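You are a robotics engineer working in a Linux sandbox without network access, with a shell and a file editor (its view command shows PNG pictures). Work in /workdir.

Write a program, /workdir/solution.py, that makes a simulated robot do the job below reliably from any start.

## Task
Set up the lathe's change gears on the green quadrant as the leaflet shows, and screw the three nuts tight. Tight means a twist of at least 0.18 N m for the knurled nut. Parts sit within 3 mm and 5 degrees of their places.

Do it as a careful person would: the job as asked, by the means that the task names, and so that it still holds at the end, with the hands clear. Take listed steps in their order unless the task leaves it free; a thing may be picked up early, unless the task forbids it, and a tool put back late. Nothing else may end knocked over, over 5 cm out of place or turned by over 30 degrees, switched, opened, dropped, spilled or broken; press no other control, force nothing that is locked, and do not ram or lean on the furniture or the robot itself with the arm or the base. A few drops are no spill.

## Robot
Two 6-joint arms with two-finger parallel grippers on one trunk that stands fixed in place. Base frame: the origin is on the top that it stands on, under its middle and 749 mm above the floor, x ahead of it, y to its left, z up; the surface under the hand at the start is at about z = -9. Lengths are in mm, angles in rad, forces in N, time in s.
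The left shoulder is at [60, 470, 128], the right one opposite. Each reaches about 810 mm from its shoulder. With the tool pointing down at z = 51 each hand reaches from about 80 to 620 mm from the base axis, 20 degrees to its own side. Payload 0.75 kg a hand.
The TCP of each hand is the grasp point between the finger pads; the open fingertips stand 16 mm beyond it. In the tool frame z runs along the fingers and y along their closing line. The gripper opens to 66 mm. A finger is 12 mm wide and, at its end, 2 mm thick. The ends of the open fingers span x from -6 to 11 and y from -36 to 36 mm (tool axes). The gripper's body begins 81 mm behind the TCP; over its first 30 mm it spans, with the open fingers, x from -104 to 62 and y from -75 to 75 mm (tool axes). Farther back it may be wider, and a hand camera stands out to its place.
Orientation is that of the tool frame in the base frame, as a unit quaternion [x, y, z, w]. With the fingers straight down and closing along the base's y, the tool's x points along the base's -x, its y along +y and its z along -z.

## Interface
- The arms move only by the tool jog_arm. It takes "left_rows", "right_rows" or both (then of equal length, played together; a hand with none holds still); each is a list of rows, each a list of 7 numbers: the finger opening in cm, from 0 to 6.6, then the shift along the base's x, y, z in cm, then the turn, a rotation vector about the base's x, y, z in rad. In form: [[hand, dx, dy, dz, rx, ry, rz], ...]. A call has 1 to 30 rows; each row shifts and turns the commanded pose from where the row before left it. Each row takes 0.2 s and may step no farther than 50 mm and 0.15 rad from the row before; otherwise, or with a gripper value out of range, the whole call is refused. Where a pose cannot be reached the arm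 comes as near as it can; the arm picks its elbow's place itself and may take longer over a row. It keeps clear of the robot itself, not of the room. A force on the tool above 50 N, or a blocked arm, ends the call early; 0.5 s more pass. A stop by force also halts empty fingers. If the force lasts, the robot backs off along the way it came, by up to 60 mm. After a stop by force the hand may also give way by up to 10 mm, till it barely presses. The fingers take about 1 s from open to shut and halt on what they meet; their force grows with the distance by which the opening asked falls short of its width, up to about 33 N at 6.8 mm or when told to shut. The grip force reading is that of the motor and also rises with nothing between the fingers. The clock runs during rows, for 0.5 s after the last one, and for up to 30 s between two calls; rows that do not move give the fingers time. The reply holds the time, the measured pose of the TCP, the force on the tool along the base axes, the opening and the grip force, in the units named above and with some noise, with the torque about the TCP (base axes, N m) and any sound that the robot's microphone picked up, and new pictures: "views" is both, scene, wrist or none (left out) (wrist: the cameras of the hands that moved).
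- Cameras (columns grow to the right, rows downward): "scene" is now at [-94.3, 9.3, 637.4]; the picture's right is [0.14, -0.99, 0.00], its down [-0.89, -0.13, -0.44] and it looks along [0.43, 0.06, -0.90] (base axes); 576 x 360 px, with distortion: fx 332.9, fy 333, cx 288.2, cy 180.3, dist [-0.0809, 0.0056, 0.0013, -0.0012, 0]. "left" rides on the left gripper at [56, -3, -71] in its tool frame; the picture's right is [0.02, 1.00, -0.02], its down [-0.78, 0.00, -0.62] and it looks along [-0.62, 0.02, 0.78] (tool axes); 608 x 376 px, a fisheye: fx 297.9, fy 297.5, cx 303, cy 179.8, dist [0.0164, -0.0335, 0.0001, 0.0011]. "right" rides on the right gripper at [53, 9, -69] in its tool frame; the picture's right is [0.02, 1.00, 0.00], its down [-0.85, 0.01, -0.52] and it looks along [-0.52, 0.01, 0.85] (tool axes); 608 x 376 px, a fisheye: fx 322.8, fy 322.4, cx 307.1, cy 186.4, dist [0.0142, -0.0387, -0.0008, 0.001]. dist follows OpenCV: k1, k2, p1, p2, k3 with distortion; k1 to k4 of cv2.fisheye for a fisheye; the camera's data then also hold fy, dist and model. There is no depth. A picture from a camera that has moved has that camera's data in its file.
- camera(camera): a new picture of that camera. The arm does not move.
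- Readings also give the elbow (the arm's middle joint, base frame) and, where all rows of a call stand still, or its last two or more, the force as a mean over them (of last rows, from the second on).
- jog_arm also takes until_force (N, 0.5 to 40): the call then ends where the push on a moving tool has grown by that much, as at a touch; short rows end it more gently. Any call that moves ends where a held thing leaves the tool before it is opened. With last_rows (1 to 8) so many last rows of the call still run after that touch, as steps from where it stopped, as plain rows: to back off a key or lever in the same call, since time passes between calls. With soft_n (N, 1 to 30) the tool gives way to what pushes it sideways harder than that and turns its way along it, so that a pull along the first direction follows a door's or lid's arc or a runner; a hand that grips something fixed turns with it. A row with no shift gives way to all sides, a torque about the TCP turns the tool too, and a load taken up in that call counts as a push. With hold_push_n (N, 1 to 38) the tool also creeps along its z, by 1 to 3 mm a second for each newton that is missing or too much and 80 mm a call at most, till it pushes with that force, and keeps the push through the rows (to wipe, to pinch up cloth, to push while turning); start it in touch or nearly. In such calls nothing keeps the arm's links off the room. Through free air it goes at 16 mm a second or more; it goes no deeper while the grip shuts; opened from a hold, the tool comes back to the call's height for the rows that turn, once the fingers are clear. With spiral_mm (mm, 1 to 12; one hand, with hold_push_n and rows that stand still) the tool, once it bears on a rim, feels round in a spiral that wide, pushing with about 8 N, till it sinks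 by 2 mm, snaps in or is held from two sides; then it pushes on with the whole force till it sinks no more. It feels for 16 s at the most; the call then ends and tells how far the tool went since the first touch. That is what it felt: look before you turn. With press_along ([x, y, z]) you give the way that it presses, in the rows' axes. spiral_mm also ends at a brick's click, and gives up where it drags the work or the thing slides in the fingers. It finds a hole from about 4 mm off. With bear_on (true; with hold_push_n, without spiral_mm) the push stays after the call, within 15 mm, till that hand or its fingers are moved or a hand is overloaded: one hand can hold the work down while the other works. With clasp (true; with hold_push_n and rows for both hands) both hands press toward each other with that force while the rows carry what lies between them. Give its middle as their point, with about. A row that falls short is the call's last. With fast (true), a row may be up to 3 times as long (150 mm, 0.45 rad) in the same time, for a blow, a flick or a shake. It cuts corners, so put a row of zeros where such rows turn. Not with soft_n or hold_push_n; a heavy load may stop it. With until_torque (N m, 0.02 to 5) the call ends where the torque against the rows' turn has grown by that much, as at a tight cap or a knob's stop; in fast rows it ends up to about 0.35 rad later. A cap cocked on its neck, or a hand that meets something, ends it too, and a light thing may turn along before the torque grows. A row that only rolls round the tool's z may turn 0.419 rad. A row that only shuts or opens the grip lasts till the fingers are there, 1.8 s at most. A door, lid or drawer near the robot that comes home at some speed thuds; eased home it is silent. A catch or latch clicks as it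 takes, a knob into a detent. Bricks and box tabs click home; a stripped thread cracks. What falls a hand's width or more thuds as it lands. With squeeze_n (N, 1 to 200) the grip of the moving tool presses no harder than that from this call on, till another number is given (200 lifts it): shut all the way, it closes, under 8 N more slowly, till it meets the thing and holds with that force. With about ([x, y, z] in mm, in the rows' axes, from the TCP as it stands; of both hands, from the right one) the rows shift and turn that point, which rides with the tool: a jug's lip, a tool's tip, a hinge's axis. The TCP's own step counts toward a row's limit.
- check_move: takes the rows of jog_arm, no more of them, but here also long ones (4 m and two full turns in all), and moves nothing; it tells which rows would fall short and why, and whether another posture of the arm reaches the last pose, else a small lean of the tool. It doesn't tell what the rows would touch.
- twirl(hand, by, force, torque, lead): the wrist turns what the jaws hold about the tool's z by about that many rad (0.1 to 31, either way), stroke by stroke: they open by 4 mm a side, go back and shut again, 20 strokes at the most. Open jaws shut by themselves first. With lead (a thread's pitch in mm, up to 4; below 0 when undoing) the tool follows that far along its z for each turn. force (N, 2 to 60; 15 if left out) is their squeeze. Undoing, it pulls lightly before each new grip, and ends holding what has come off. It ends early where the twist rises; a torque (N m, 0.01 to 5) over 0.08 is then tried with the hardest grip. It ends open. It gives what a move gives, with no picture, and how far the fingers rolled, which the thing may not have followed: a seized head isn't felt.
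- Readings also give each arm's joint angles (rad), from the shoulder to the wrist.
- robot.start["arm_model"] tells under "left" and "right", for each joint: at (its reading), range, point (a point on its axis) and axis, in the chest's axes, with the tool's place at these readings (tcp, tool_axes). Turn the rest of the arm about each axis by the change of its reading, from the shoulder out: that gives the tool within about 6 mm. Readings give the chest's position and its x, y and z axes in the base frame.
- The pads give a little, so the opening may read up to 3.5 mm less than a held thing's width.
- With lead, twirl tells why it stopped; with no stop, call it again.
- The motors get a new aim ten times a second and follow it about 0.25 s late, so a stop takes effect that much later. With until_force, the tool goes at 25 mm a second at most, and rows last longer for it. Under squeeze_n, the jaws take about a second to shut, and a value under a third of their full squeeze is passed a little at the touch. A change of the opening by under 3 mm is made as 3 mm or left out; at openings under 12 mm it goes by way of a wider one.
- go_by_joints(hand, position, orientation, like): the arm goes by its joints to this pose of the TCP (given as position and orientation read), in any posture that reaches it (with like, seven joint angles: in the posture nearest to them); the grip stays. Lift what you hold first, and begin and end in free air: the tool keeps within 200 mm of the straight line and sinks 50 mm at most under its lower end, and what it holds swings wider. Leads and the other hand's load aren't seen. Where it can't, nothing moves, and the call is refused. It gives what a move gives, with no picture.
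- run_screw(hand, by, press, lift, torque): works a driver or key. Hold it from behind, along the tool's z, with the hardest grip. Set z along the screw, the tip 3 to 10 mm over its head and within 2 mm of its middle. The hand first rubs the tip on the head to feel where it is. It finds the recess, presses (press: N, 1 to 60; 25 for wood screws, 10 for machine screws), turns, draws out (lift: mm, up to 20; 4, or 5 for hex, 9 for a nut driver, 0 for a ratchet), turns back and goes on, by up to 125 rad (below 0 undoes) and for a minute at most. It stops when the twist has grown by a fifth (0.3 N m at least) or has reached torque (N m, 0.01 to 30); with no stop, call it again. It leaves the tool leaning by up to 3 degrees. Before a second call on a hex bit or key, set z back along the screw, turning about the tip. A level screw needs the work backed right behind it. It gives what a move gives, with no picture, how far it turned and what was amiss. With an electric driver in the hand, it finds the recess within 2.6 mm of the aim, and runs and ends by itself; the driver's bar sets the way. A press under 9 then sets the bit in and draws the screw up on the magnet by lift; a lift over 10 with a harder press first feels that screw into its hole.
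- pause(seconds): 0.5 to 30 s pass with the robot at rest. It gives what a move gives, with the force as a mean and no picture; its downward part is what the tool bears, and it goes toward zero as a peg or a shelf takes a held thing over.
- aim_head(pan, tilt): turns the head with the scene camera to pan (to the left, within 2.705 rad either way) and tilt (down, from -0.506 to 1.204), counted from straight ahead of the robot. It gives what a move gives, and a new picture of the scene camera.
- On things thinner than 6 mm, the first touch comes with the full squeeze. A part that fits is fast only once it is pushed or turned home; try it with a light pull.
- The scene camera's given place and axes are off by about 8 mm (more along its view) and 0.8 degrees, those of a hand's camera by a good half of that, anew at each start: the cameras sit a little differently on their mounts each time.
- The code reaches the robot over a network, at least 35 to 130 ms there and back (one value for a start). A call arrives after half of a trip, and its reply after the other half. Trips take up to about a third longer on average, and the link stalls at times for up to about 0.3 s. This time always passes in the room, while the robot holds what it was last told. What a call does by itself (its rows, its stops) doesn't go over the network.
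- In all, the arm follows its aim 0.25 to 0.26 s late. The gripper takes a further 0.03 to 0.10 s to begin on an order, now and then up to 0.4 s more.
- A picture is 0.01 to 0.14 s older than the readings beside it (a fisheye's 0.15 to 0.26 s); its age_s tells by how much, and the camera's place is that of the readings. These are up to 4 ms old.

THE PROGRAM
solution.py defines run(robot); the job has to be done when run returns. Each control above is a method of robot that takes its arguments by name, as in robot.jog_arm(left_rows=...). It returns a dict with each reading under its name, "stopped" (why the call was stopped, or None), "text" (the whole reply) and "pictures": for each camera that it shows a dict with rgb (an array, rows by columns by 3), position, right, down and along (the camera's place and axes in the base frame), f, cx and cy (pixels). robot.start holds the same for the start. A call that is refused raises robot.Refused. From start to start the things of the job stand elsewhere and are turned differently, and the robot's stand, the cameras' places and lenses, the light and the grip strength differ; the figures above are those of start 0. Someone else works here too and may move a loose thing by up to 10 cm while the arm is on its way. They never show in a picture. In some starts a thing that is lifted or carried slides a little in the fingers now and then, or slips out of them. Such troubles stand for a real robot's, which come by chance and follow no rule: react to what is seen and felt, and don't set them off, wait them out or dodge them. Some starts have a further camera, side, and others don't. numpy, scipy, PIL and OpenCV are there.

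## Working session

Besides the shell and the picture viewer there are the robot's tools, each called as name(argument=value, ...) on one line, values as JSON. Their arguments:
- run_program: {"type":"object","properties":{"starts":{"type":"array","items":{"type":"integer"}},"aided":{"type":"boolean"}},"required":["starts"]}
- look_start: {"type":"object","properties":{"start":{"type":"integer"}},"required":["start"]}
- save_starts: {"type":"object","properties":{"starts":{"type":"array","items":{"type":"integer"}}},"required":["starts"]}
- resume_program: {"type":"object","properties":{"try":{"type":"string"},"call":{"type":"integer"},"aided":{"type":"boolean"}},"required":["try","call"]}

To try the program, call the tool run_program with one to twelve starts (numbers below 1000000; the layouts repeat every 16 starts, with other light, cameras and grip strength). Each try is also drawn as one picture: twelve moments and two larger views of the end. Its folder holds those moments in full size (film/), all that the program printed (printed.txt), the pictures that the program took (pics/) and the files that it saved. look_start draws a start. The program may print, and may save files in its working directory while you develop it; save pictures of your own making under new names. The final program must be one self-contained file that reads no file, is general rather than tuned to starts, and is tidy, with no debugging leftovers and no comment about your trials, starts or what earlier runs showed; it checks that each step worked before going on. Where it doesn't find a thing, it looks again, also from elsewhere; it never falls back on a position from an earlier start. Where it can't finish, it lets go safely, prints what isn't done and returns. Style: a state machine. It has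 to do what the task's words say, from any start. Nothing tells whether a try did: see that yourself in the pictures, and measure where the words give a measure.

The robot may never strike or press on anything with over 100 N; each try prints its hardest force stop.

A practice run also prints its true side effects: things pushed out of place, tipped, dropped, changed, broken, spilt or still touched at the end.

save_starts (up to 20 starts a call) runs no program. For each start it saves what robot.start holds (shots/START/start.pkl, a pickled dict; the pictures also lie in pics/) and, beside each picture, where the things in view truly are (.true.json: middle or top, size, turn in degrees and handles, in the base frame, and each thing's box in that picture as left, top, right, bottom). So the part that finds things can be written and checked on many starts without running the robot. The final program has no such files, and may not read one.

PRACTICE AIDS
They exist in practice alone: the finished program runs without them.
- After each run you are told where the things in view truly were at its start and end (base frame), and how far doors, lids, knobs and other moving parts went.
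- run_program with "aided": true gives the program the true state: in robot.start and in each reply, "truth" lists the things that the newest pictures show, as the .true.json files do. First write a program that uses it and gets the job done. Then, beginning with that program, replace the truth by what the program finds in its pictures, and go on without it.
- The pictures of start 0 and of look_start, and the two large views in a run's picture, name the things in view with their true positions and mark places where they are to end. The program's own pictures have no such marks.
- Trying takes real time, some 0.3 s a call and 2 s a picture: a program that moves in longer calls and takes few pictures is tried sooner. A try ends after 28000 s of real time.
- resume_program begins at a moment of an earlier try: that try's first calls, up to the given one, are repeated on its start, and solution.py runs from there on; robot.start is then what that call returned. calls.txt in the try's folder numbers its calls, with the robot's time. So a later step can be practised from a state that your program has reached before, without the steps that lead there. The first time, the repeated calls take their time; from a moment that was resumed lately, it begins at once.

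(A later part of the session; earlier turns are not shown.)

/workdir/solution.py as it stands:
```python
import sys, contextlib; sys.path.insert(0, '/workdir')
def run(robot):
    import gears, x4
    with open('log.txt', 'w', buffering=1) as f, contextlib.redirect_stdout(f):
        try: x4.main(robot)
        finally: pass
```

```bash
cd /workdir && cat build.sh && wc -l src/* && cat src/k_job.py
```

```text
#!/bin/sh
# gears.py = dev build (with #D lines); final.py = clean build; "./build.sh dev" or "./build.sh final" also sets solution.py
cd /workdir; cat src/*.py devtail.py > gears.py; cat src/*.py | grep -v '#D$' > final.py
case "$1" in
dev) cat > solution.py <<END
import sys, contextlib; sys.path.insert(0, '/workdir')
# $(md5sum < gears.py)
def run(robot):
    import gears
    with open('log.txt', 'w', buffering=1) as f, contextlib.redirect_stdout(f): gears.develop(robot, $2)
END
;;
final) cp final.py solution.py;;
esac
  120 src/a_geometry.py
  113 src/b_shot.py
   74 src/c_model.py
  166 src/d_arm.py
  137 src/e_calib.py
   85 src/f_outline.py
   70 src/g_quadrant.py
  191 src/h_parts.py
  139 src/i_bench.py
  101 src/j_room.py
  484 src/k_job.py
 1680 total
# ---------------------------------------------------------------- the job

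class Step(NamedTuple):
    """A part, its stud counted from the middle one, its height over the plate, and the gear it meshes with."""
    kind: Kind
    stud: int
    level: float
    mate: Kind = None

    def __str__(self):
        return f"{self.kind.name} on the {('first', 'middle', 'last')[self.stud + 1]} stud"


# The leaflet's steps. The first stud is the one by the red dot.
LEAFLET = (Step(BUSH, -1, 0), Step(BUSH, 0, 0), Step(BUSH, 1, 0),
           Step(IRON, 0, 4), Step(STEEL, -1, 4, IRON), Step(COLLAR, 1, 4),
           Step(BRASS, 0, 14), Step(FIBRE, 1, 14, BRASS), Step(COLLAR, -1, 14),
           Step(BAR, 0, 24), Step(NUT, -1, 32), Step(NUT, 0, 32), Step(NUT, 1, 32))
# The twist that a nut needs, and what the wrist's own friction may add to its reading.
TIGHT, WRIST_FRICTION = 0.18, 0.07
# How many setbacks and regrips one step may take.
PATIENCE = 12

# Views that calibrate an arm, as for the left one: the point looked at (None for the quadrant),
# the hand's yaw from the arm's direction, the camera's distance, and the hand's pitch and roll.
CALIBRATION_VIEWS = (((330, 260), -0.5, 260, 0.1, 0.2), ((240, 220), 1.1, 250, 0.3, 0),
                     ((140, 200), 0.1, 240, -0.15, -0.25), ((250, 170), -1.4, 230, 0.3, 0),
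                     (None, -1.1, 200, 0, 0.25), (None, -0.4, 175, 0, 0), (None, 0, 220, -0.3, 0),
                     (None, 0.3, 180, 0.15, -0.3), (None, 1.1, 185, 0, 0), ((270, 130), 2.2, 230, 0.2, 0))


class State(Enum):
    PREPARE = "prepare"
    CALIBRATE = "calibrate"
    SURVEY = "survey"
    SEARCH = "search"
    APPROACH = "approach"
    GRASP = "grasp"
    SET_DOWN = "set_down"
    CARRY = "carry"
    THREAD = "thread"
    SCREW = "screw"
    PRESS = "press"
    INSPECT = "inspect"
    RECOVER = "recover"
    FINISH = "finish"


class Job:
    """The state machine. Each state is a method that returns the next state or raises a Setback.
    One arm works at a time while the other is parked."""

    def __init__(self, robot):
        self.robot = robot
        self.arms = [Arm(robot, hand) for hand in ("left", "right")]
        self.steps, self.fitted = list(LEAFLET), {}
        self.bench, self.scene_pose, self.quadrant, self.room = -5.0, None, None, None
        self.arm, self.part, self.grip = self.arms[0], None, None
        self.begin_step()

    def begin_step(self):
        self.setbacks, self.regrips, self.tried = 0, 0, []
        self.on_stud, self.felt_home, self.released_at = False, False, 0.0

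    def run(self):
        state = State.PREPARE
        while state and self.setbacks < PATIENCE + 6:
            say(self, state)  #D
            try:
                state = getattr(self, state.value)()
            except (Setback, self.robot.Refused, ValueError, cv2.error) as trouble:
                if not isinstance(trouble, Setback): print(__import__("traceback").format_exc())  #D
                print(f"Setback in {state.value}: {trouble}")
                self.setbacks += 1
                state = State.RECOVER if self.setbacks < PATIENCE + 3 else State.FINISH
        for step in self.steps:
            print(f"Not done: {step}")

    @property
    def step(self):
        return self.steps[0]

    @property
    def scale(self):
        return self.quadrant.scale

    @property
    def target(self):
        return self.quadrant.point(self.step.stud, self.step.level)

    @property
    def exhausted(self):
        return self.setbacks + self.regrips >= PATIENCE

    def height_of(self, level):
        """How far a level on the stud lies above the present step's seat."""
        return (level - self.step.level) * self.scale

    # ---- moving about

    def park(self):
        arm = self.arm
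        pose = frame(DOWN, [280, 470 * arm.side, 260])
        if length(arm.pose[:3, 3] - pose[:3, 3]) > 45:
            if self.room:
                self.room.rise(arm)
            arm.go(*(self.room and self.room.route(arm, pose) or [arm.solve(pose)]))
            arm.anchor()

    def use(self, arm):
        if arm is not self.arm:
            self.park()
            self.arm = arm

    def travel(self, options):
        """Takes a hand to above the best of these options and returns its pose."""
        options = sorted(options, key=lambda option: option.cost)
        self.use(options[0].arm if options else self.arm)
        option, aims = self.room.choose(options)
        self.use(option.arm)
        self.arm.go(*aims)
        return option.pose

    # ---- getting to know the bench

    def scene(self):
        shot = Shot(self.robot.camera(camera="scene")["pictures"]["scene"])
        if self.scene_pose is not None:
            shot.pose = self.scene_pose
        return shot

    def viewpoint(self, arm, point, turn, distance):
        """The hand's pose, so turned, from which its camera has a point in free view."""
        sight = arm.mount[:3, 3] + distance * np.array([-0.37, 0, 0.93])
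        return self.room.above(frame(turn, point - turn @ sight + 6 * UP))

    def calibration_view(self, point, yaw, distance, pitch, roll):
        arm, out = self.arm, self.arm.outward(point)
        pose = self.viewpoint(arm, point, facing(out + yaw * arm.side, pitch, roll * arm.side), distance)
        poses = [shifted(pose, -back * spokes(way))
                 for back in range(0, 120, 15) for way in (out, 0, np.pi)[:3 if back else 1]]
        clear = self.room.clearance(poses, arm.opening)
        return self.view(Option(rank, arm, pose) for rank, pose in enumerate(poses) if clear[rank] > 20)

    def close_view(self, point):
        """A picture from aslant: seen from straight above, a part hides which way up it is."""
        liked = -0.25 * (self.setbacks % 2)
        options = (Option(2 * abs(pitch - liked), arm, self.viewpoint(arm, point, facing(yaw, pitch), 215))
                   for arm in self.arms for yaw in turn_of(8) + self.setbacks for pitch in (-0.05, -0.25, -0.5))
        return self.view(self.room.priced(options, Arm.OPEN, margin=20))

    def view(self, options):
        """A picture from the best of these options, or None if no hand can get to any."""
        try:
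            self.travel(options)
        except NoWay:
            return None
        return self.arm.look()

    def prepare(self):
        for self.arm in self.arms:
            self.park()
        self.robot.aim_head(pan=0, tilt=1.15)
        return State.CALIBRATE

    def calibrate(self):
        """Finds the arms' and cameras' errors, the bench's height and the quadrant."""
        scene, shots, close = self.scene(), [], []
        near = Quadrant.spot(scene, self.bench)
        self.room = Room(Overview(scene, self.bench), Spot(near, 100, None))
        for arm in self.arms:
            self.use(arm)
            for place, yaw, *rest in CALIBRATION_VIEWS:
                point = np.array([place[0], place[1] * arm.side, 0.0]) if place else near + 10 * UP
                shot = self.calibration_view(point, yaw + 0.3 * np.sin(2 * self.setbacks), *rest)
                shots += [shot] if shot else []
                close += [shot] if shot and not place else []
        self.park()
        dump("cal", scene, shots)  #D
        calibration = Calibration(self.arms, scene, shots, self.bench)
        agreed = calibration.solve()
        print("  agreed", agreed, "bench %.1f" % calibration.bench)  #D
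        for arm in self.arms:
            if sum(shot.arm is arm and count >= 8 for shot, count in zip(shots, agreed)) < 5:
                raise Setback(f"the {arm.hand} hand's pictures do not agree")
        self.bench, self.scene_pose = calibration.bench, scene.pose
        self.quadrant = Quadrant(close, Quadrant.spot(scene, self.bench), self.bench)
        print("  quadrant", self.quadrant.pose[:3, 3], "%.3f %.3f" % (self.quadrant.yaw, self.scale))  #D
        return State.SURVEY

    def survey(self):
        """Sees from the head what now lies where."""
        self.park()
        overview = Overview(self.scene(), self.bench)
        self.room = Room(overview, self.quadrant, overview.spots(self.quadrant))
        return State.FINISH if self.exhausted else State.SEARCH

    # ---- fetching a part

    def fitters(self):
        """The arms that can work at the present stud, each with how awkward that is for it."""
        stretches = {arm: arm.stretch(self.target) for arm in self.arms}
        limit = max(555, min(stretches.values()))
        return {arm: ((stretch - 470) / 100) ** 2 for arm, stretch in stretches.items() if stretch <= limit}

    def tries_at(self, place):
        return [pose for pose in self.tried if length(pose[:2, 3] - place[:2]) < 20]

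    def promise(self, spot):
        """Ranks a spot: low if it looks like the next part and lies handy for it."""
        unlike = spot.unlike(self.step.kind, self.scale)
        handy = min(abs(arm.stretch(spot.place) - 390) for arm in self.fitters())
        rival = unlike - min(spot.unlike(kind, self.scale) for kind in KINDS)
        remote = max(length(spot.place[:2] - (200, 0)) - 450, 0) / 60
        return max(unlike, 2.3) + min(rival, 1) + min(handy / 250, 0.8) + remote + 0.5 * len(self.tries_at(spot.place))

    def search(self):
        """Looks closely at the likeliest spots, then all over the bench, till it sees the next part."""
        for arm in self.arms:
            arm.opening = Arm.OPEN
        spots = sorted(self.room.spots, key=self.promise)
        places = [spot.place for spot in spots] + list(Chart((10, -490), (560, 500), self.bench, 122).places)
        while places:
            place = places.pop(0)
            shot = self.close_view(place)
            if not shot:
                continue
            places = [other for other in places if length(other - place) > 60]
            for spot in [*spots, *Overview(shot, self.bench, place).spots(self.quadrant)]:
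                part = spot.identify(shot, self.scale) if length(spot.place - place) < 100 else None
                if spot.place is place: keep("far", shot, part or Part(self.step.kind, self.scale, place), place[:2], "unlike %.1f" % spot.unlike(self.step.kind, self.scale), part and part.finds)  #D
                if part and part.kind is self.step.kind:
                    self.part = part
                    self.room.spots = [other for other in spots if spot.distance(other.place) > 2]
                    return State.APPROACH
        self.regrips += 3
        raise Setback(f"no {self.step.kind.name} is to be seen")

    def approach(self):
        """Brings a hand over the part and looks once more, in case it has been moved."""
        part, fitters = self.part, self.fitters()
        opening = min(part.kind.grip * self.scale + 18, Arm.OPEN)
        options = []
        for arm in self.arms:
            arm.opening = opening
            for cost, pose in part.holds():
                again = sum(1.5 + np.cos(yaw_of(pose) - yaw_of(other)) for other in self.tries_at(pose[:3, 3]))
                options.append(Option(max(cost, fitters.get(arm, 3)) + again, arm, pose))
        goal = self.travel(self.room.priced(options, opening))
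        self.tried.append(goal)
        self.arm.reach(shifted(goal, 42 * UP))
        place, yaw, shot = part.place, part.yaw, self.arm.look()
        sure = part.follow(shot, 8)
        keep("seen", shot, part, "%s sure %.2f" % (self.arm.hand, sure), part.place - place)  #D
        if sure < 0.33:
            raise Setback(f"the {part.kind.name} is no longer there")
        turn = part.yaw - yaw if part.kind is BAR or part.tilt else 0
        self.grip = inverse(flat_frame(*part.place, turn) @ shifted(goal, -place)) @ part.pose
        return State.GRASP

    def holding(self):
        return self.arm.opening == 0 and abs(self.arm.width - self.step.kind.grip * self.scale + 1) < 2.5

    def grasp(self):
        arm, part = self.arm, self.part
        goal = part.pose @ inverse(self.grip)
        arm.settle(shifted(goal, (26 if part.tilt else part.height + 6) * UP), (1.2, 4, 0.02))
        arm.settle(goal, (0.8, 0.8, 0.012))
        arm.spread(0)
        if not self.holding():
            raise Setback(f"the fingers did not shut on the {part.kind.name}")
        across = arm.pose[:3, 1] * (1, 1, 0)
        part.pose = expected = shifted(part.pose, across * ((arm.pose[:3, 3] - part.place) @ across))
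        shot = arm.look()
        sure = part.follow(shot, 3)
        keep("shut", shot, part, "w %.1f sure %.2f" % (arm.width - part.kind.grip * self.scale, sure), difference(part.pose, expected)[:3] @ arm.pose[:3, :3])  #D
        if sure < 0.33:
            part.pose = expected
        square = length(self.grip[:2, 3]) < 5 and self.grip[2, 2] < -0.999
        self.grip = inverse(arm.pose) @ part.pose
        self.room.rise(arm)
        return State.CARRY if square and arm in self.fitters() else State.SET_DOWN

    def set_down(self):
        """Puts the part, as upright as it will go, where an arm that reaches the stud can take it squarely."""
        arm, room, part = self.arm, self.room, self.part
        places = Chart((130, -300), (400, 301), self.bench, 15).places
        spare = np.minimum(room.distance(places + 5 * UP) - part.kind.radius * self.scale,
                           room.distance(places + 150 * UP) - 45)
        stretch = np.min([fitter.stretch(places) for fitter in self.fitters()], axis=0)
        costs = np.maximum(45 - spare, 0) / 8 + length(places - arm.pose[:3, 3]) / 400
        costs += sum(((value - 430) / 130) ** 4 for value in (stretch, arm.stretch(places)))
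        tilt = max(np.arccos(np.clip(-self.grip[2, 2], -1, 1)) - Part.LEAN, 0)
        options = (Option(costs[k], arm, part.resting(places[k], yaw, tilt) @ inverse(self.grip))
                   for k in [k for k in np.argsort(costs) if spare[k] > 10][:36:3] for yaw in turn_of(12) + self.setbacks)
        goal = self.travel(room.priced(options, arm.width + 16))
        arm.reach(shifted(goal, 25 * UP))
        arm.settle(shifted(goal, 12 * UP), (2, 3, 0.015))
        height = arm.lower(goal, 7, -1.5)
        print("  put", goal[:2, 3], "%.1f" % height, arm.force)  #D
        arm.release(16)
        self.regrips += 1
        return State.SURVEY

    # ---- fitting it

    def carry(self):
        """Brings the part over its stud and sees whether it has slid in the fingers."""
        arm, part = self.arm, self.part
        out = arm.outward(self.target)
        yaws = [out + 2.2] if part.kind is NUT else [self.quadrant.yaw, self.quadrant.yaw + np.pi]
        goal = self.travel(Option(abs(wrapped(yaw - out)), arm, self.seat(yaw) @ inverse(self.grip)) for yaw in yaws)
        arm.settle(shifted(goal, (self.height_of(Quadrant.STUD) + 14) * UP), (2, 3, 0.02))
        if not self.holding():
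            raise Setback(f"the {part.kind.name} is no longer in the hand")
        shot = arm.look()
        part.pose = arm.pose @ self.grip
        sure = part.follow(shot, 6)
        grip = inverse(arm.pose) @ part.pose
        keep("hover", shot, part, "sure %.2f" % sure, (difference(grip, self.grip) * S6)[[0, 1, 5]], "stretch %.0f" % arm.stretch(self.target))  #D
        if length(grip[:3, 3] - self.grip[:3, 3]) > 1.5 + 0.3 * self.regrips and (sure > 0.35 or self.regrips < 3):
            self.room.rise(arm)
            return State.SET_DOWN
        if part.kind.teeth and sure > 0.55:
            self.grip = grip
        return State.THREAD

    def seat(self, hand_yaw):
        """The part's pose on its stud with the hand turned about so: along the studs, or tooth in gap."""
        kind, mate = self.step.kind, self.fitted.get(self.step.mate)
        yaw = hand_yaw - yaw_of(inverse(self.grip))
        if kind is BAR:
            yaw += wrapped(self.quadrant.yaw - yaw, np.pi)
        elif mate:
            toward = bearing(self.target - mate.place)
            meshing = toward + np.pi + (np.pi - mate.kind.teeth * (mate.yaw - toward)) / kind.teeth
            yaw += wrapped(meshing - yaw, 2 * np.pi / kind.teeth)
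        return flat_frame(*self.target, yaw)

    def entered(self):
        """Whether the part in the hand is so far on that it can be let go."""
        kind = self.step.kind
        limit = self.height_of(BUSH.height) - 1.8 if kind.push_fit else 12.3 * self.scale if kind is NUT else 4
        return (self.arm.pose @ self.grip)[2, 3] - self.target[2] < limit

    def thread(self):
        """Lowers the part over its stud, rocking it wherever it catches."""
        arm, kind = self.arm, self.step.kind
        self.part.pose = self.seat(yaw_of(arm.pose))
        goal = self.part.pose @ inverse(self.grip)
        push, floor = (15, self.height_of(BUSH.height) - 7) if kind.push_fit else (8, -3)
        arm.settle(shifted(goal, (self.height_of(Quadrant.STUD) + 4) * UP))
        self.on_stud = True
        self.released_at = arm.lower(goal, push, floor)
        print("  lowered %.1f" % self.released_at, difference(goal, arm.pose)[:2], arm.force)  #D
        for sway in (0, 0.012, 0.024, 0.036):
            if not self.entered():
                arm.wiggle(sway, 0.03 if kind is BAR else 0.1)
                self.released_at = arm.lower(goal, push, floor)
                print("  wiggled %.1f" % self.released_at, difference(goal, arm.pose)[:2], arm.force)  #D
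        if not self.entered():
            raise Setback(f"the {kind.name} does not go on")
        if kind is NUT:
            return State.SCREW
        arm.release(10)
        return State.INSPECT if kind is BUSH else State.PRESS

    def over_stud(self, height, pad=2.5):
        """The hand's pose, turned as it is, with its fingertips that far above the step's seat."""
        turn = facing(yaw_of(self.arm.pose))
        return frame(turn, self.target + (height + 16) * UP - pad * turn[:, 0])

    def stroke(self, pad):
        """Turns the nut as far as the wrist goes; returns the greatest twist that it withstood.
        It creeps once the nut resists, since fingers that slip on it also walk off it."""
        arm, twists, walked, withstood = self.arm, [], 0.0, 0.0
        while withstood < 0.32 and len(twists) < 13 and walked < 5 and arm.spin * arm.joints[5] < (2.8 if twists else 2.3):
            goal = self.over_stud(7 * self.scale, pad)
            push = 5 if arm.pose[2, 3] > goal[2, 3] - 2 and not twists else 0
            arm.steer(goal, push, 0.1 * push, 0.045 if twists else 0.35)
            twist = arm.reply[f"{arm.hand}_ft_torque"][2] - np.cross(self.target - arm.pose[:3, 3], arm.force)[2] / 1000
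            walked = length(difference(self.over_stud(0, pad), arm.pose)[:2])
            if twists or twist > TIGHT or walked > 3:
                twists.append(twist)
            if len(twists) >= 3:
                withstood = max(withstood, np.mean(twists[-3:]))
        print("  stroke", difference(goal, arm.pose)[:3], arm.force, "%.2f" % withstood, np.int32(100 * np.array(twists)))  #D
        return withstood

    def screw(self):
        arm, tips = self.arm, 7 * self.scale
        for _ in range(20):
            pad = 0 if self.holding() else 2.5
            if pad:
                arm.reach(self.over_stud(tips + 21))
                arm.correct(roll=-2.6 - arm.spin * arm.joints[5])
                arm.settle(self.over_stud(tips + 19), (1.5, 3, 0.02))
                arm.settle(self.over_stud(tips), (0.8, 1, 0.012))
                arm.spread(0)
            if not self.holding():
                self.on_stud = arm.width > 14
                raise Setback("the fingers do not find the nut on its stud")
            twist = self.stroke(pad)
            arm.release(10)
            if twist >= TIGHT + WRIST_FRICTION:
                self.released_at = 0.0
                return State.PRESS
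        raise Setback("the nut does not get tight")

    def press(self):
        """Pushes the part home with the fingertips, and feels how high it then stands."""
        arm, kind = self.arm, self.step.kind
        push = (43 if self.setbacks else 38) if kind.push_fit else 8
        top = self.over_stud(self.part.height)
        arm.settle(shifted(top, (self.released_at + 6) * UP), (1.5, 2, 0.02))
        arm.spread({NUT: 13, BAR: 14, COLLAR: 18.4}.get(kind, 21) * self.scale)
        arm.settle(shifted(top, (self.released_at + 4) * UP), (0.6, 2, 0.012))
        height = arm.lower(top, push)
        for roll in (0.15, -0.25):
            if height > 2.2 and kind.push_fit:
                print("  stalled %.1f" % height)  #D
                arm.wiggle(0, roll)
                height = arm.lower(top, push)
        print("  pressed %.1f" % height, difference(top, arm.pose)[:2], arm.force)  #D
        arm.relax()
        if height > min(2.5 + 0.5 * self.setbacks, 4):
            raise Setback(f"the {kind.name} is not home")
        self.felt_home = height > -3
        return State.INSPECT

    def inspect(self):
        """Sees that the part has stayed in its place, and how a gear's teeth stand."""
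        arm, part, seat = self.arm, self.part, self.part.pose
        self.room.rise(arm)
        for _ in range(3):
            shot = arm.look()
            sure = part.locate(shot, 2)
            keep("after", shot, part, "sure %.2f" % sure, part.pose[:3, 3] - self.target)  #D
            seen = sure > 0.33 and length(part.pose[:3, 3] - self.target) < 3
            part.pose = part.pose if seen else seat
            if seen or self.felt_home:
                self.fitted[self.steps.pop(0).kind] = part
                self.begin_step()
                return State.SURVEY if self.steps else State.FINISH
            arm.correct(roll=-0.5 * arm.spin * np.sign(arm.joints[5]))
        self.on_stud = False
        raise Setback(f"the {part.kind.name} is not on its stud")

    # ---- when something has gone wrong, and the end

    def recover(self):
        """Gets the hand clear and goes on from where the part now is: in the hand, on the stud or loose."""
        arm = self.arm
        if self.holding() and not (self.on_stud and self.entered()):
            self.on_stud = False
            arm.relax()
        elif arm.opening == 0:
            arm.release(max(self.step.kind.grip * self.scale - arm.width, 0) + 10)
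        if self.room:
            self.room.rise(arm)
        arm.anchor()
        if self.holding():
            return State.SET_DOWN
        if self.exhausted or not self.steps:
            return State.FINISH
        if not self.on_stud:
            return State.SURVEY if self.quadrant else State.PREPARE
        self.released_at = self.height_of(BUSH.height)
        if self.step.kind is NUT:
            arm.spread(NUT.grip * self.scale + 10)
            return State.SCREW
        return State.INSPECT if self.step.kind is BUSH else State.PRESS

    def finish(self):
        arm = self.arm
        if arm.opening == 0:
            arm.lower(at_height(arm.pose, self.bench + 22), 7)
            arm.release(16)
        self.park()


def run(robot):
    return develop(robot)  #D
    Job(robot).run()
```

```bash
cd /workdir; ls runs | tail -30; df -h /workdir | tail -1; free -m
```

```text
021_start0
022_start0
023_start0
024_start0
026_start0
027_start2
028_start12
028_start14
028_start7
028_start8
029_start8
030_start8
031_start8
032_start8
033_start8
034_start1
034_start12
034_start13
034_start3
034_start4
034_start5
034_start7
034_start8
035_start11
035_start15
035_start4
035_start5
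035_start9
036_start4
037_start4
/dev/vda        252G  4.7G   77G   6% /
               total        used        free      shared  buff/cache   available
Mem:            3984         341        3046          13         834        3642
Swap:              0           0           0
```

```bash
cd /workdir && cat src/a_geometry.py src/b_shot.py src/c_model.py src/d_arm.py
```

```text
from enum import Enum
from functools import cached_property
from typing import NamedTuple

import cv2
import numpy as np
from scipy.ndimage import gaussian_filter1d, map_coordinates
from scipy.spatial.transform import Rotation

# ---------------------------------------------------------------- geometry

UP = np.array([0.0, 0.0, 1.0])
DOWN = np.diag([-1.0, 1.0, -1.0])


def rot(vector):
    return cv2.Rodrigues(np.asarray(vector, float))[0]


def rotvec(matrix):
    return Rotation.from_matrix(matrix).as_rotvec()


def frame(turn=np.eye(3), place=(0, 0, 0)):
    pose = np.eye(4)
    pose[:3, :3] = turn
    pose[:3, 3] = place
    return pose


def flat_frame(x, y, z, yaw):
    return frame(rot([0, 0, yaw]), [x, y, z])


def axes_frame(axes, place):
    u, _, v = np.linalg.svd(np.array(axes, float).T)
    return frame(u @ v, place)


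def inverse(pose):
    return frame(pose[:3, :3].T, -pose[:3, :3].T @ pose[:3, 3])


def carry(pose, points):
    return np.asarray(points) @ pose[:3, :3].T + pose[:3, 3]


def shifted(pose, by):
    return frame(pose[:3, :3], pose[:3, 3] + by)


def at_height(pose, z):
    return shifted(pose, (z - pose[2, 3]) * UP)


def difference(goal, pose):
    """Shift and turn, in base axes, that take pose to goal."""
    return np.r_[goal[:3, 3] - pose[:3, 3], rotvec(goal[:3, :3] @ pose[:3, :3].T)]


def nudged(pose, by):
    return frame(rot(by[3:]) @ pose[:3, :3], pose[:3, 3] + by[:3])


def facing(yaw, pitch=0.0, roll=0.0):
    """Fingers down, with the hand's camera looking toward yaw."""
    return rot([0, 0, yaw]) @ rot([0, pitch, 0]) @ rot([roll, 0, 0]) @ DOWN


def bearing(vector):
    return float(np.arctan2(vector[1], vector[0]))


def yaw_of(pose):
    return bearing(pose[:3, 1]) - np.pi / 2


def wrapped(angle, period=2 * np.pi):
    return (angle + period / 2) % period - period / 2


def length(vectors):
    return np.linalg.norm(vectors, axis=-1)


def unit(vectors):
    return vectors / np.maximum(length(vectors), 1e-9)[..., None]


def spokes(angles):
    angles = np.asarray(angles, float)
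    return np.stack([np.cos(angles), np.sin(angles), np.zeros_like(angles)], -1)


def turn_of(count):
    return np.arange(count) * 2 * np.pi / count


def blurred(image, sigma):
    return cv2.GaussianBlur(image, (0, 0), sigma)


def disc(radius):
    return cv2.getStructuringElement(cv2.MORPH_ELLIPSE, (2 * radius + 1, 2 * radius + 1))


def peak_offset(three):
    """Where a parabola through three samples peaks, counted from the middle one."""
    before, middle, after = three
    return np.clip(0.5 * (before - after) / np.minimum(before - 2 * middle + after, -1e-9), -1, 1)


class Setback(Exception):
    """A step did not work out; the state machine decides how to go on."""


class NoWay(Setback):
    """No hand has room to get where it should."""


# ---------------------------------------------------------------- pictures

# Cross-sections of a finger in tool axes: z, least and greatest x, thickness.
FINGER = ((15, -1, 9, 2.5), (-16, -6, 15, 19), (-36, -9, 21, 42), (-70, -15, 24, 75))


class Shot:
    """A picture with its lens and the pose of its camera."""

    def __init__(self, picture, arm=None):
        self.rgb = np.ascontiguousarray(picture["rgb"])
        self.focal = np.array([picture["f"], picture.get("fy", picture["f"])], float)
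        self.centre = np.array([picture["cx"], picture["cy"]], float)
        self.dist = np.r_[picture.get("dist", []), np.zeros(5)][:5]
        self.fisheye = picture.get("model") == "fisheye"
        self.told = axes_frame([picture[k] for k in ("right", "down", "along")], picture["position"])
        self.pose = self.told
        self.arm = arm
        self.log = np.log(self.rgb.astype(np.float32) + 10)
        if arm:
            self.joints, self.width = arm.joints, arm.width
            self.mount = inverse(arm.read_pose(arm.joints)) @ self.told
            self.pose = arm.camera_pose(self)

    @property
    def eye(self):
        return self.pose[:3, 3]

    def project(self, points, widest=1.0):
        x, y, z = np.moveaxis(carry(inverse(self.pose), points), -1, 0)
        k = self.dist
        if self.fisheye:
            r = np.maximum(np.hypot(x, y), 1e-9)
            angle = np.arctan2(r, z)
            gain = angle * np.polyval([*k[3::-1], 1], angle ** 2) / r
            a, b, outside = x * gain, y * gain, angle > widest
        else:
            x, y = x / np.maximum(z, 1e-3), y / np.maximum(z, 1e-3)
            a, b = self.bent(x, y)
            outside = x * x + y * y > 2.6
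        pixels = np.stack([a, b], -1) * self.focal + self.centre
        return np.where(outside[..., None], -1e4, pixels)

    def bent(self, x, y):
        k, r2 = self.dist, x * x + y * y
        gain = 1 + r2 * (k[0] + r2 * (k[1] + r2 * k[4]))
        return (x * gain + 2 * k[2] * x * y + k[3] * (r2 + 2 * x * x),
                y * gain + 2 * k[3] * x * y + k[2] * (r2 + 2 * y * y))

    def shows(self, pixels, margin=2):
        size = np.array(self.rgb.shape[1::-1])
        return ((pixels >= margin) & (pixels <= size - 1 - margin)).all(-1)

    def uncovered(self, pixels):
        """Which of these pixels lie in the picture and off the fingers."""
        return self.shows(pixels, 4) & (self.read(self.colours, pixels[None])[0, :, 3] < 0.5)

    @staticmethod
    def read(image, pixels):
        """The image's values at a grid of pixels."""
        pixels = np.asarray(pixels, np.float32)
        return cv2.remap(image, pixels, None, cv2.INTER_LINEAR, borderMode=cv2.BORDER_REPLICATE)

    def hues(self, sigma):
        """Red against green, green against blue and brightness, all as logarithms."""
        r, g, b = np.moveaxis(blurred(self.log, sigma), -1, 0)
        return np.dstack([r - g, g - b, (r + g + b) / 3])

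    def tool(self):
        """The hand's pose at this picture."""
        return self.pose @ inverse(self.arm.mount @ self.arm.seat())

    @cached_property
    def colours(self):
        """The picture, lightly smoothed, with the fingers' cover as a fourth channel."""
        return np.dstack([blurred(self.rgb.astype(np.float32), 0.6), self.fingers.astype(np.float32)])

    @cached_property
    def fingers(self):
        """Where the fingers cover the picture."""
        cover = np.zeros(self.rgb.shape[:2], np.uint8)
        for side in (-1, 1) if self.arm else ():
            slices = [[(x, side * (self.width / 2 + y), z) for x in (back, front) for y in (0.4, thickness)]
                      for z, back, front, thickness in FINGER]
            for ends in zip(slices, slices[1:]):
                corners = self.project(carry(self.tool(), np.linspace(*ends, 5)), widest=1.4)
                for piece in strokes(corners).reshape(-1, 8, 2):
                    cv2.fillConvexPoly(cover, cv2.convexHull(np.int32(np.round(piece[piece[:, 0] > -1e3]))), 1)
        return cv2.dilate(cover, disc(3)) > 0


class Chart:
    """A level grid in the base frame: columns run along x, rows along y."""

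    def __init__(self, low, high, z, step):
        self.low, self.z, self.step = np.array(low, float), z, step
        x, y = np.meshgrid(np.arange(low[0], high[0], step), np.arange(low[1], high[1], step))
        self.points = np.dstack([x, y, np.full(x.shape, z)]).astype(np.float32)

    @property
    def places(self):
        return self.points.reshape(-1, 3).astype(float)

    def place(self, cells):
        xy = self.low + np.asarray(cells) * self.step
        return np.concatenate([xy, np.full(xy.shape[:-1] + (1,), self.z)], -1)

    def draw(self, shot, image):
        """The image seen from straight above, and where the picture covers the grid."""
        pixels = shot.project(self.points)
        return shot.read(image, pixels), shot.shows(pixels)


# ---------------------------------------------------------------- arm model

class ArmModel:
    """An arm's kinematics, and the errors by which the true hand differs from the read one."""

    MOVING = [0, 1, 3, 4, 5, 6]
    # How large the errors may be: joint zeros, then shifts and turns of the foot, the links and the camera.
    SPREAD = np.r_[0.02, 0.008, 0.006, 0.05, 0.04, 0.06, np.repeat([3, 0.005, *(0.5, 0.0015) * 5], 3),
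                   4, 4, 6, 0.005, 0.006, 0.003]
    # Elbow and wrist stay bent, since the hand cannot be steered when they are straight.
    LEAST_ELBOW, LEAST_WRIST = 0.3, 0.33

    def __init__(self, start, hand):
        model, chest = start["arm_model"][hand], np.array(start["chest position"])
        self.zero = np.array(model["at"])[self.MOVING]
        self.limits = np.array(model["range"])[self.MOVING]
        self.points = np.array(model["point"])[self.MOVING] + chest
        self.axes = unit(np.array(model["axis"])[self.MOVING])
        self.tool = axes_frame(model["tool_axes"], np.array(model["tcp"]) + chest)
        self.shoulder = self.points[1]
        self.side = float(np.sign(self.shoulder[1]))
        self.spin = np.sign(self.axes[5] @ self.tool[:3, 2])
        self.mount = inverse(self.tool) @ Shot(start["pictures"][hand]).told
        self.errors = np.zeros(len(self.SPREAD))

    def chain(self, joints, flaws=np.zeros((6, 6))):
        pose, points, axes = np.eye(4), [], []
        for point, axis, angle, flaw in zip(self.points, self.axes, joints - self.zero, flaws):
            points.append(carry(pose, point))
            axes.append(pose[:3, :3] @ axis)
            turn = rot(flaw[3:]) @ rot(axis * angle)
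            pose = pose @ frame(turn, point + flaw[:3] - turn @ point)
        return pose @ self.tool, np.array(points), np.array(axes)

    def read_pose(self, joints):
        return self.chain(joints)[0]

    def jacobian(self, joints):
        pose, points, axes = self.chain(joints)
        return np.vstack([np.cross(axes, pose[:3, 3] - points).T, axes.T])

    def true_pose(self, joints):
        return self.chain(joints + self.errors[:6], self.errors[6:-6].reshape(6, 6))[0]

    def seat(self):
        return frame(rot(self.errors[-3:]), self.errors[-6:-3])

    def camera_pose(self, shot):
        return self.true_pose(shot.joints) @ shot.mount @ self.seat()

    def outward(self, place):
        return bearing(place[:2] - self.shoulder[:2])

    def stretch(self, place):
        return length(np.asarray(place)[..., :2] - self.shoulder[:2])

    def solve(self, goal, near=None):
        """Joint readings at which the hand truly has this pose, or None if it is out of reach."""
        out = self.outward(goal[:3, 3])
        usual = [-self.side * out, 0.2, 1.5, 0, 1.3, self.side * wrapped(yaw_of(goal) - out)]
        joints, weight = np.array(usual if near is None else near, float), np.repeat([1.0, 200.0], 3)
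        margin = 0.1 if near is None else -0.05
        for _ in range(40):
            miss = difference(goal, self.true_pose(joints)) * weight
            if np.abs(miss).max() < 0.02:
                inside = (joints > self.limits[:, 0] + margin) & (joints < self.limits[:, 1] - margin)
                return joints if inside.all() and joints[2] > self.LEAST_ELBOW else None
            slope = self.jacobian(joints + self.errors[:6]) * weight[:, None]
            step = np.linalg.solve(slope.T @ slope + 10 * np.eye(6), slope.T @ miss)
            joints += step * min(1, 0.3 / np.abs(step).max())
            joints[2] = max(joints[2], self.LEAST_ELBOW - 0.05)
        return None


# ---------------------------------------------------------------- moving an arm

class Arm(ArmModel):
    """Moves one arm. Its aim, the commanded joint angles, runs ahead of the soft joints."""

    OPEN = 66.0
    # How far the aim has to lead each joint before friction lets it move.
    SLACK = np.array([0.004, 0.009, 0.004, 0.001, 0.001, 0.003])
    STIFFNESS = np.array([68, 175, 220, 45, 70, 10]) * 1000.0
    # Feedback on the hand's shifts and turns, counted along the arm, across it and upward.
    GAIN = np.array([0.55, 0.55, 0.55, 0.35, 0.35, 0.6])
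    NEGLIGIBLE = np.array([0.15, 0.5, 0.4, 0.006, 0.003, 0.005])

    def __init__(self, robot, hand):
        super().__init__(robot.start, hand)
        self.robot, self.hand, self.opening = robot, hand, self.OPEN
        self.note(robot.start)
        self.aim = self.joints
        self.way = np.zeros(6)

    def note(self, reply):
        """Takes in a reply; the finely read position sharpens the rounded joint angles."""
        joints = np.array(reply[f"{self.hand}_joint angles"])[self.MOVING]
        slope, miss = self.jacobian(joints)[:3], reply[f"{self.hand}_position"] - self.read_pose(joints)[:3, 3]
        self.joints = joints + slope.T @ np.linalg.solve(slope @ slope.T + 3000 * np.eye(3), miss)
        self.width = reply[f"{self.hand}_gripper_width"]
        self.force = np.array(reply.get(f"{self.hand}_mean force", reply[f"{self.hand}_force"]))
        self.reply = reply
        return reply

    @property
    def pose(self):
        return self.true_pose(self.joints)

    def rows(self, poses):
        steps = [difference(b, a) / (10, 10, 10, 1, 1, 1) for a, b in zip([self.read_pose(self.aim), *poses], poses)]
        return {f"{self.hand}_rows": [[self.opening / 10, *map(float, step)] for step in steps]}

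    def path(self, aims, pace, pose_at=None):
        """Poses on straight lines from aim to aim, easing in and out."""
        pose_at, poses = pose_at or self.read_pose, []
        for first, last in zip([self.aim, *aims], aims):
            start, end = (pose_at(aim)[:3, 3] for aim in (first, last))
            count = int(max(length(end - start), 250 * np.abs(last - first)[[0, 3, 4, 5]].sum()) / pace) + 1
            for share in (1 - np.cos(np.linspace(0, np.pi, count + 1)[1:])) / 2:
                poses.append(frame(pose_at(first + share * (last - first))[:3, :3], start + share * (end - start)))
        return poses

    def allowed(self, aims):
        """Whether the robot would follow these aims without meeting itself."""
        return "would fall short" not in self.robot.check_move(**self.rows(self.path(aims, 220)[:30]))["text"]

    def play(self, *aims, rest=0, pace=20, **options):
        """Leads the aim through these joint angles, then stands still for some rows."""
        aim = aims[-1] if aims else self.aim
        (name, rows), = self.rows(self.path(aims, pace) + [self.read_pose(aim)] * rest).items()
        self.aim = aim
        while rows:
            batch, rows = rows[:30], rows[30:]
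            reply = self.note(self.robot.jog_arm(**{name: batch}, **({} if rows else options)))
            trace(self)  #D
            if reply["stopped"] or any("out of reach" in key for key in reply):
                self.aim = self.joints
                raise Setback(f"the {self.hand} arm was stopped: {reply['stopped'] or 'out of reach'}")
        return reply

    def anchor(self):
        """Makes the aim known again by giving it outright. The hand has to be in free air."""
        pose = self.read_pose(self.joints)
        self.aim = self.joints
        self.note(self.robot.go_by_joints(hand=self.hand, position=pose[:3, 3].tolist(),
                                          orientation=Rotation.from_matrix(pose[:3, :3]).as_quat().tolist()))

    def go(self, *aims):
        """Moves through these joint angles without feedback."""
        self.way = np.sign(aims[-1] - [self.joints, *aims][-2])
        self.play(*aims)

    def lead(self, step, pace=10, creep=0.0):
        """Changes the aim so that the joints move by this much. The last of a roll may be crept through."""
        way = np.where(np.abs(step) > 0.0008, np.sign(step), self.way)
        aim, self.way = self.aim + step + (way - self.way) * self.SLACK * (not self.touching), way
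        shares = (1, 0.67, 0.33, 0) if creep else (0,)
        self.play(*(aim - share * creep * np.eye(6)[5] for share in shares), pace=pace)

    def reach(self, goal):
        """Goes straight to a pose nearby."""
        joints = self.solve(goal, self.joints)
        if joints is None:
            raise Setback(f"the {self.hand} arm cannot reach there")
        self.lead(joints - self.joints, pace=12)

    def correct(self, move=np.zeros(6), relief=np.zeros(3), roll=0.0):
        """Moves the hand a little, takes some of the force off it, and rolls it about its axis."""
        slope = self.jacobian(self.joints + self.errors[:6])
        step = np.linalg.solve(slope, move) + slope[:3].T @ relief / self.STIFFNESS
        step /= max(np.abs(step).max() / 0.15, 1)
        step[5] += self.spin * roll
        self.lead(step, 20 if roll else 10, self.spin * np.clip(roll, 0, 0.03))

    @property
    def touching(self):
        return self.force[2] > 4.5

    def steer(self, goal, push=None, sink=1.5, roll=0.0):
        """One step of feedback toward a pose. With push, the hand sinks instead of keeping the
        pose's height, and once it touches it presses straight down with that force."""
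        axes = np.kron(np.eye(2), rot(self.outward(goal[:3, 3]) * UP))
        miss, relief = difference(goal, self.pose) @ axes, np.zeros(3)
        move = axes @ (miss * (np.abs(miss) > self.NEGLIGIBLE) * self.GAIN)
        if push is not None:
            if self.touching or roll:
                relief[:2] = 0.4 * unit(self.force[:2]) * np.clip(length(self.force[:2]) - 4, 0, 12 if roll else 6)
            move[2] = -np.clip(0.3 * (push - self.force[2]), 0, 0.7) if self.touching else -sink
            relief[2] = np.clip(0.5 * (self.force[2] - push), -3, 10) * self.touching
        self.correct(move, relief, roll)

    def settle(self, goal, within=(0.6, 1.2, 0.012), steps=14):
        """Steers till the hand is near a pose: sideways, in height and in its turn."""
        for _ in range(steps):
            miss = difference(goal, self.pose)
            if np.less([length(miss[:2]), abs(miss[2]), length(miss[3:])], within).all():
                return True
            if self.force[2] > 16 or length(self.force) > 28:
                raise Setback(f"the {self.hand} hand met something")
            self.steer(goal)
        return False

    def lower(self, goal, push, floor=-4.0):
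        """Sinks toward a pose till something bears the push; returns the height left above the pose."""
        still = 0
        for _ in range(90):
            before = self.pose[2, 3]
            self.steer(goal, push)
            height = self.pose[2, 3] - goal[2, 3]
            still = 0 if before - self.pose[2, 3] > 0.25 else still + (self.force[2] > push - 2.5)
            if still >= 3 or height < floor:
                break
        return height

    def relax(self):
        for _ in range(4):
            if self.touching:
                self.correct(relief=0.85 * self.force)

    def wiggle(self, sway, roll):
        """Rocks the wrist round a small spiral while it twists to and fro."""
        beats = np.arange(1, 19)
        radius = sway * np.minimum(beats / 8, 1) * (beats < 18)
        steps = np.zeros((len(beats), 6))
        steps[:, 3:5] = radius[:, None] * spokes(beats * np.pi / 4)[:, :2]
        steps[:, 5] = roll * np.sin(beats * np.pi / 3)
        self.play(*(self.aim + steps), pace=45)

    def spread(self, opening):
        self.opening = float(np.clip(opening, 0, self.OPEN))
        self.play(rest=3)

    def release(self, by):
        self.relax()
        self.spread(self.width + by)

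    def look(self):
        return Shot(self.play(rest=1, views="wrist")["pictures"][self.hand], self)
```

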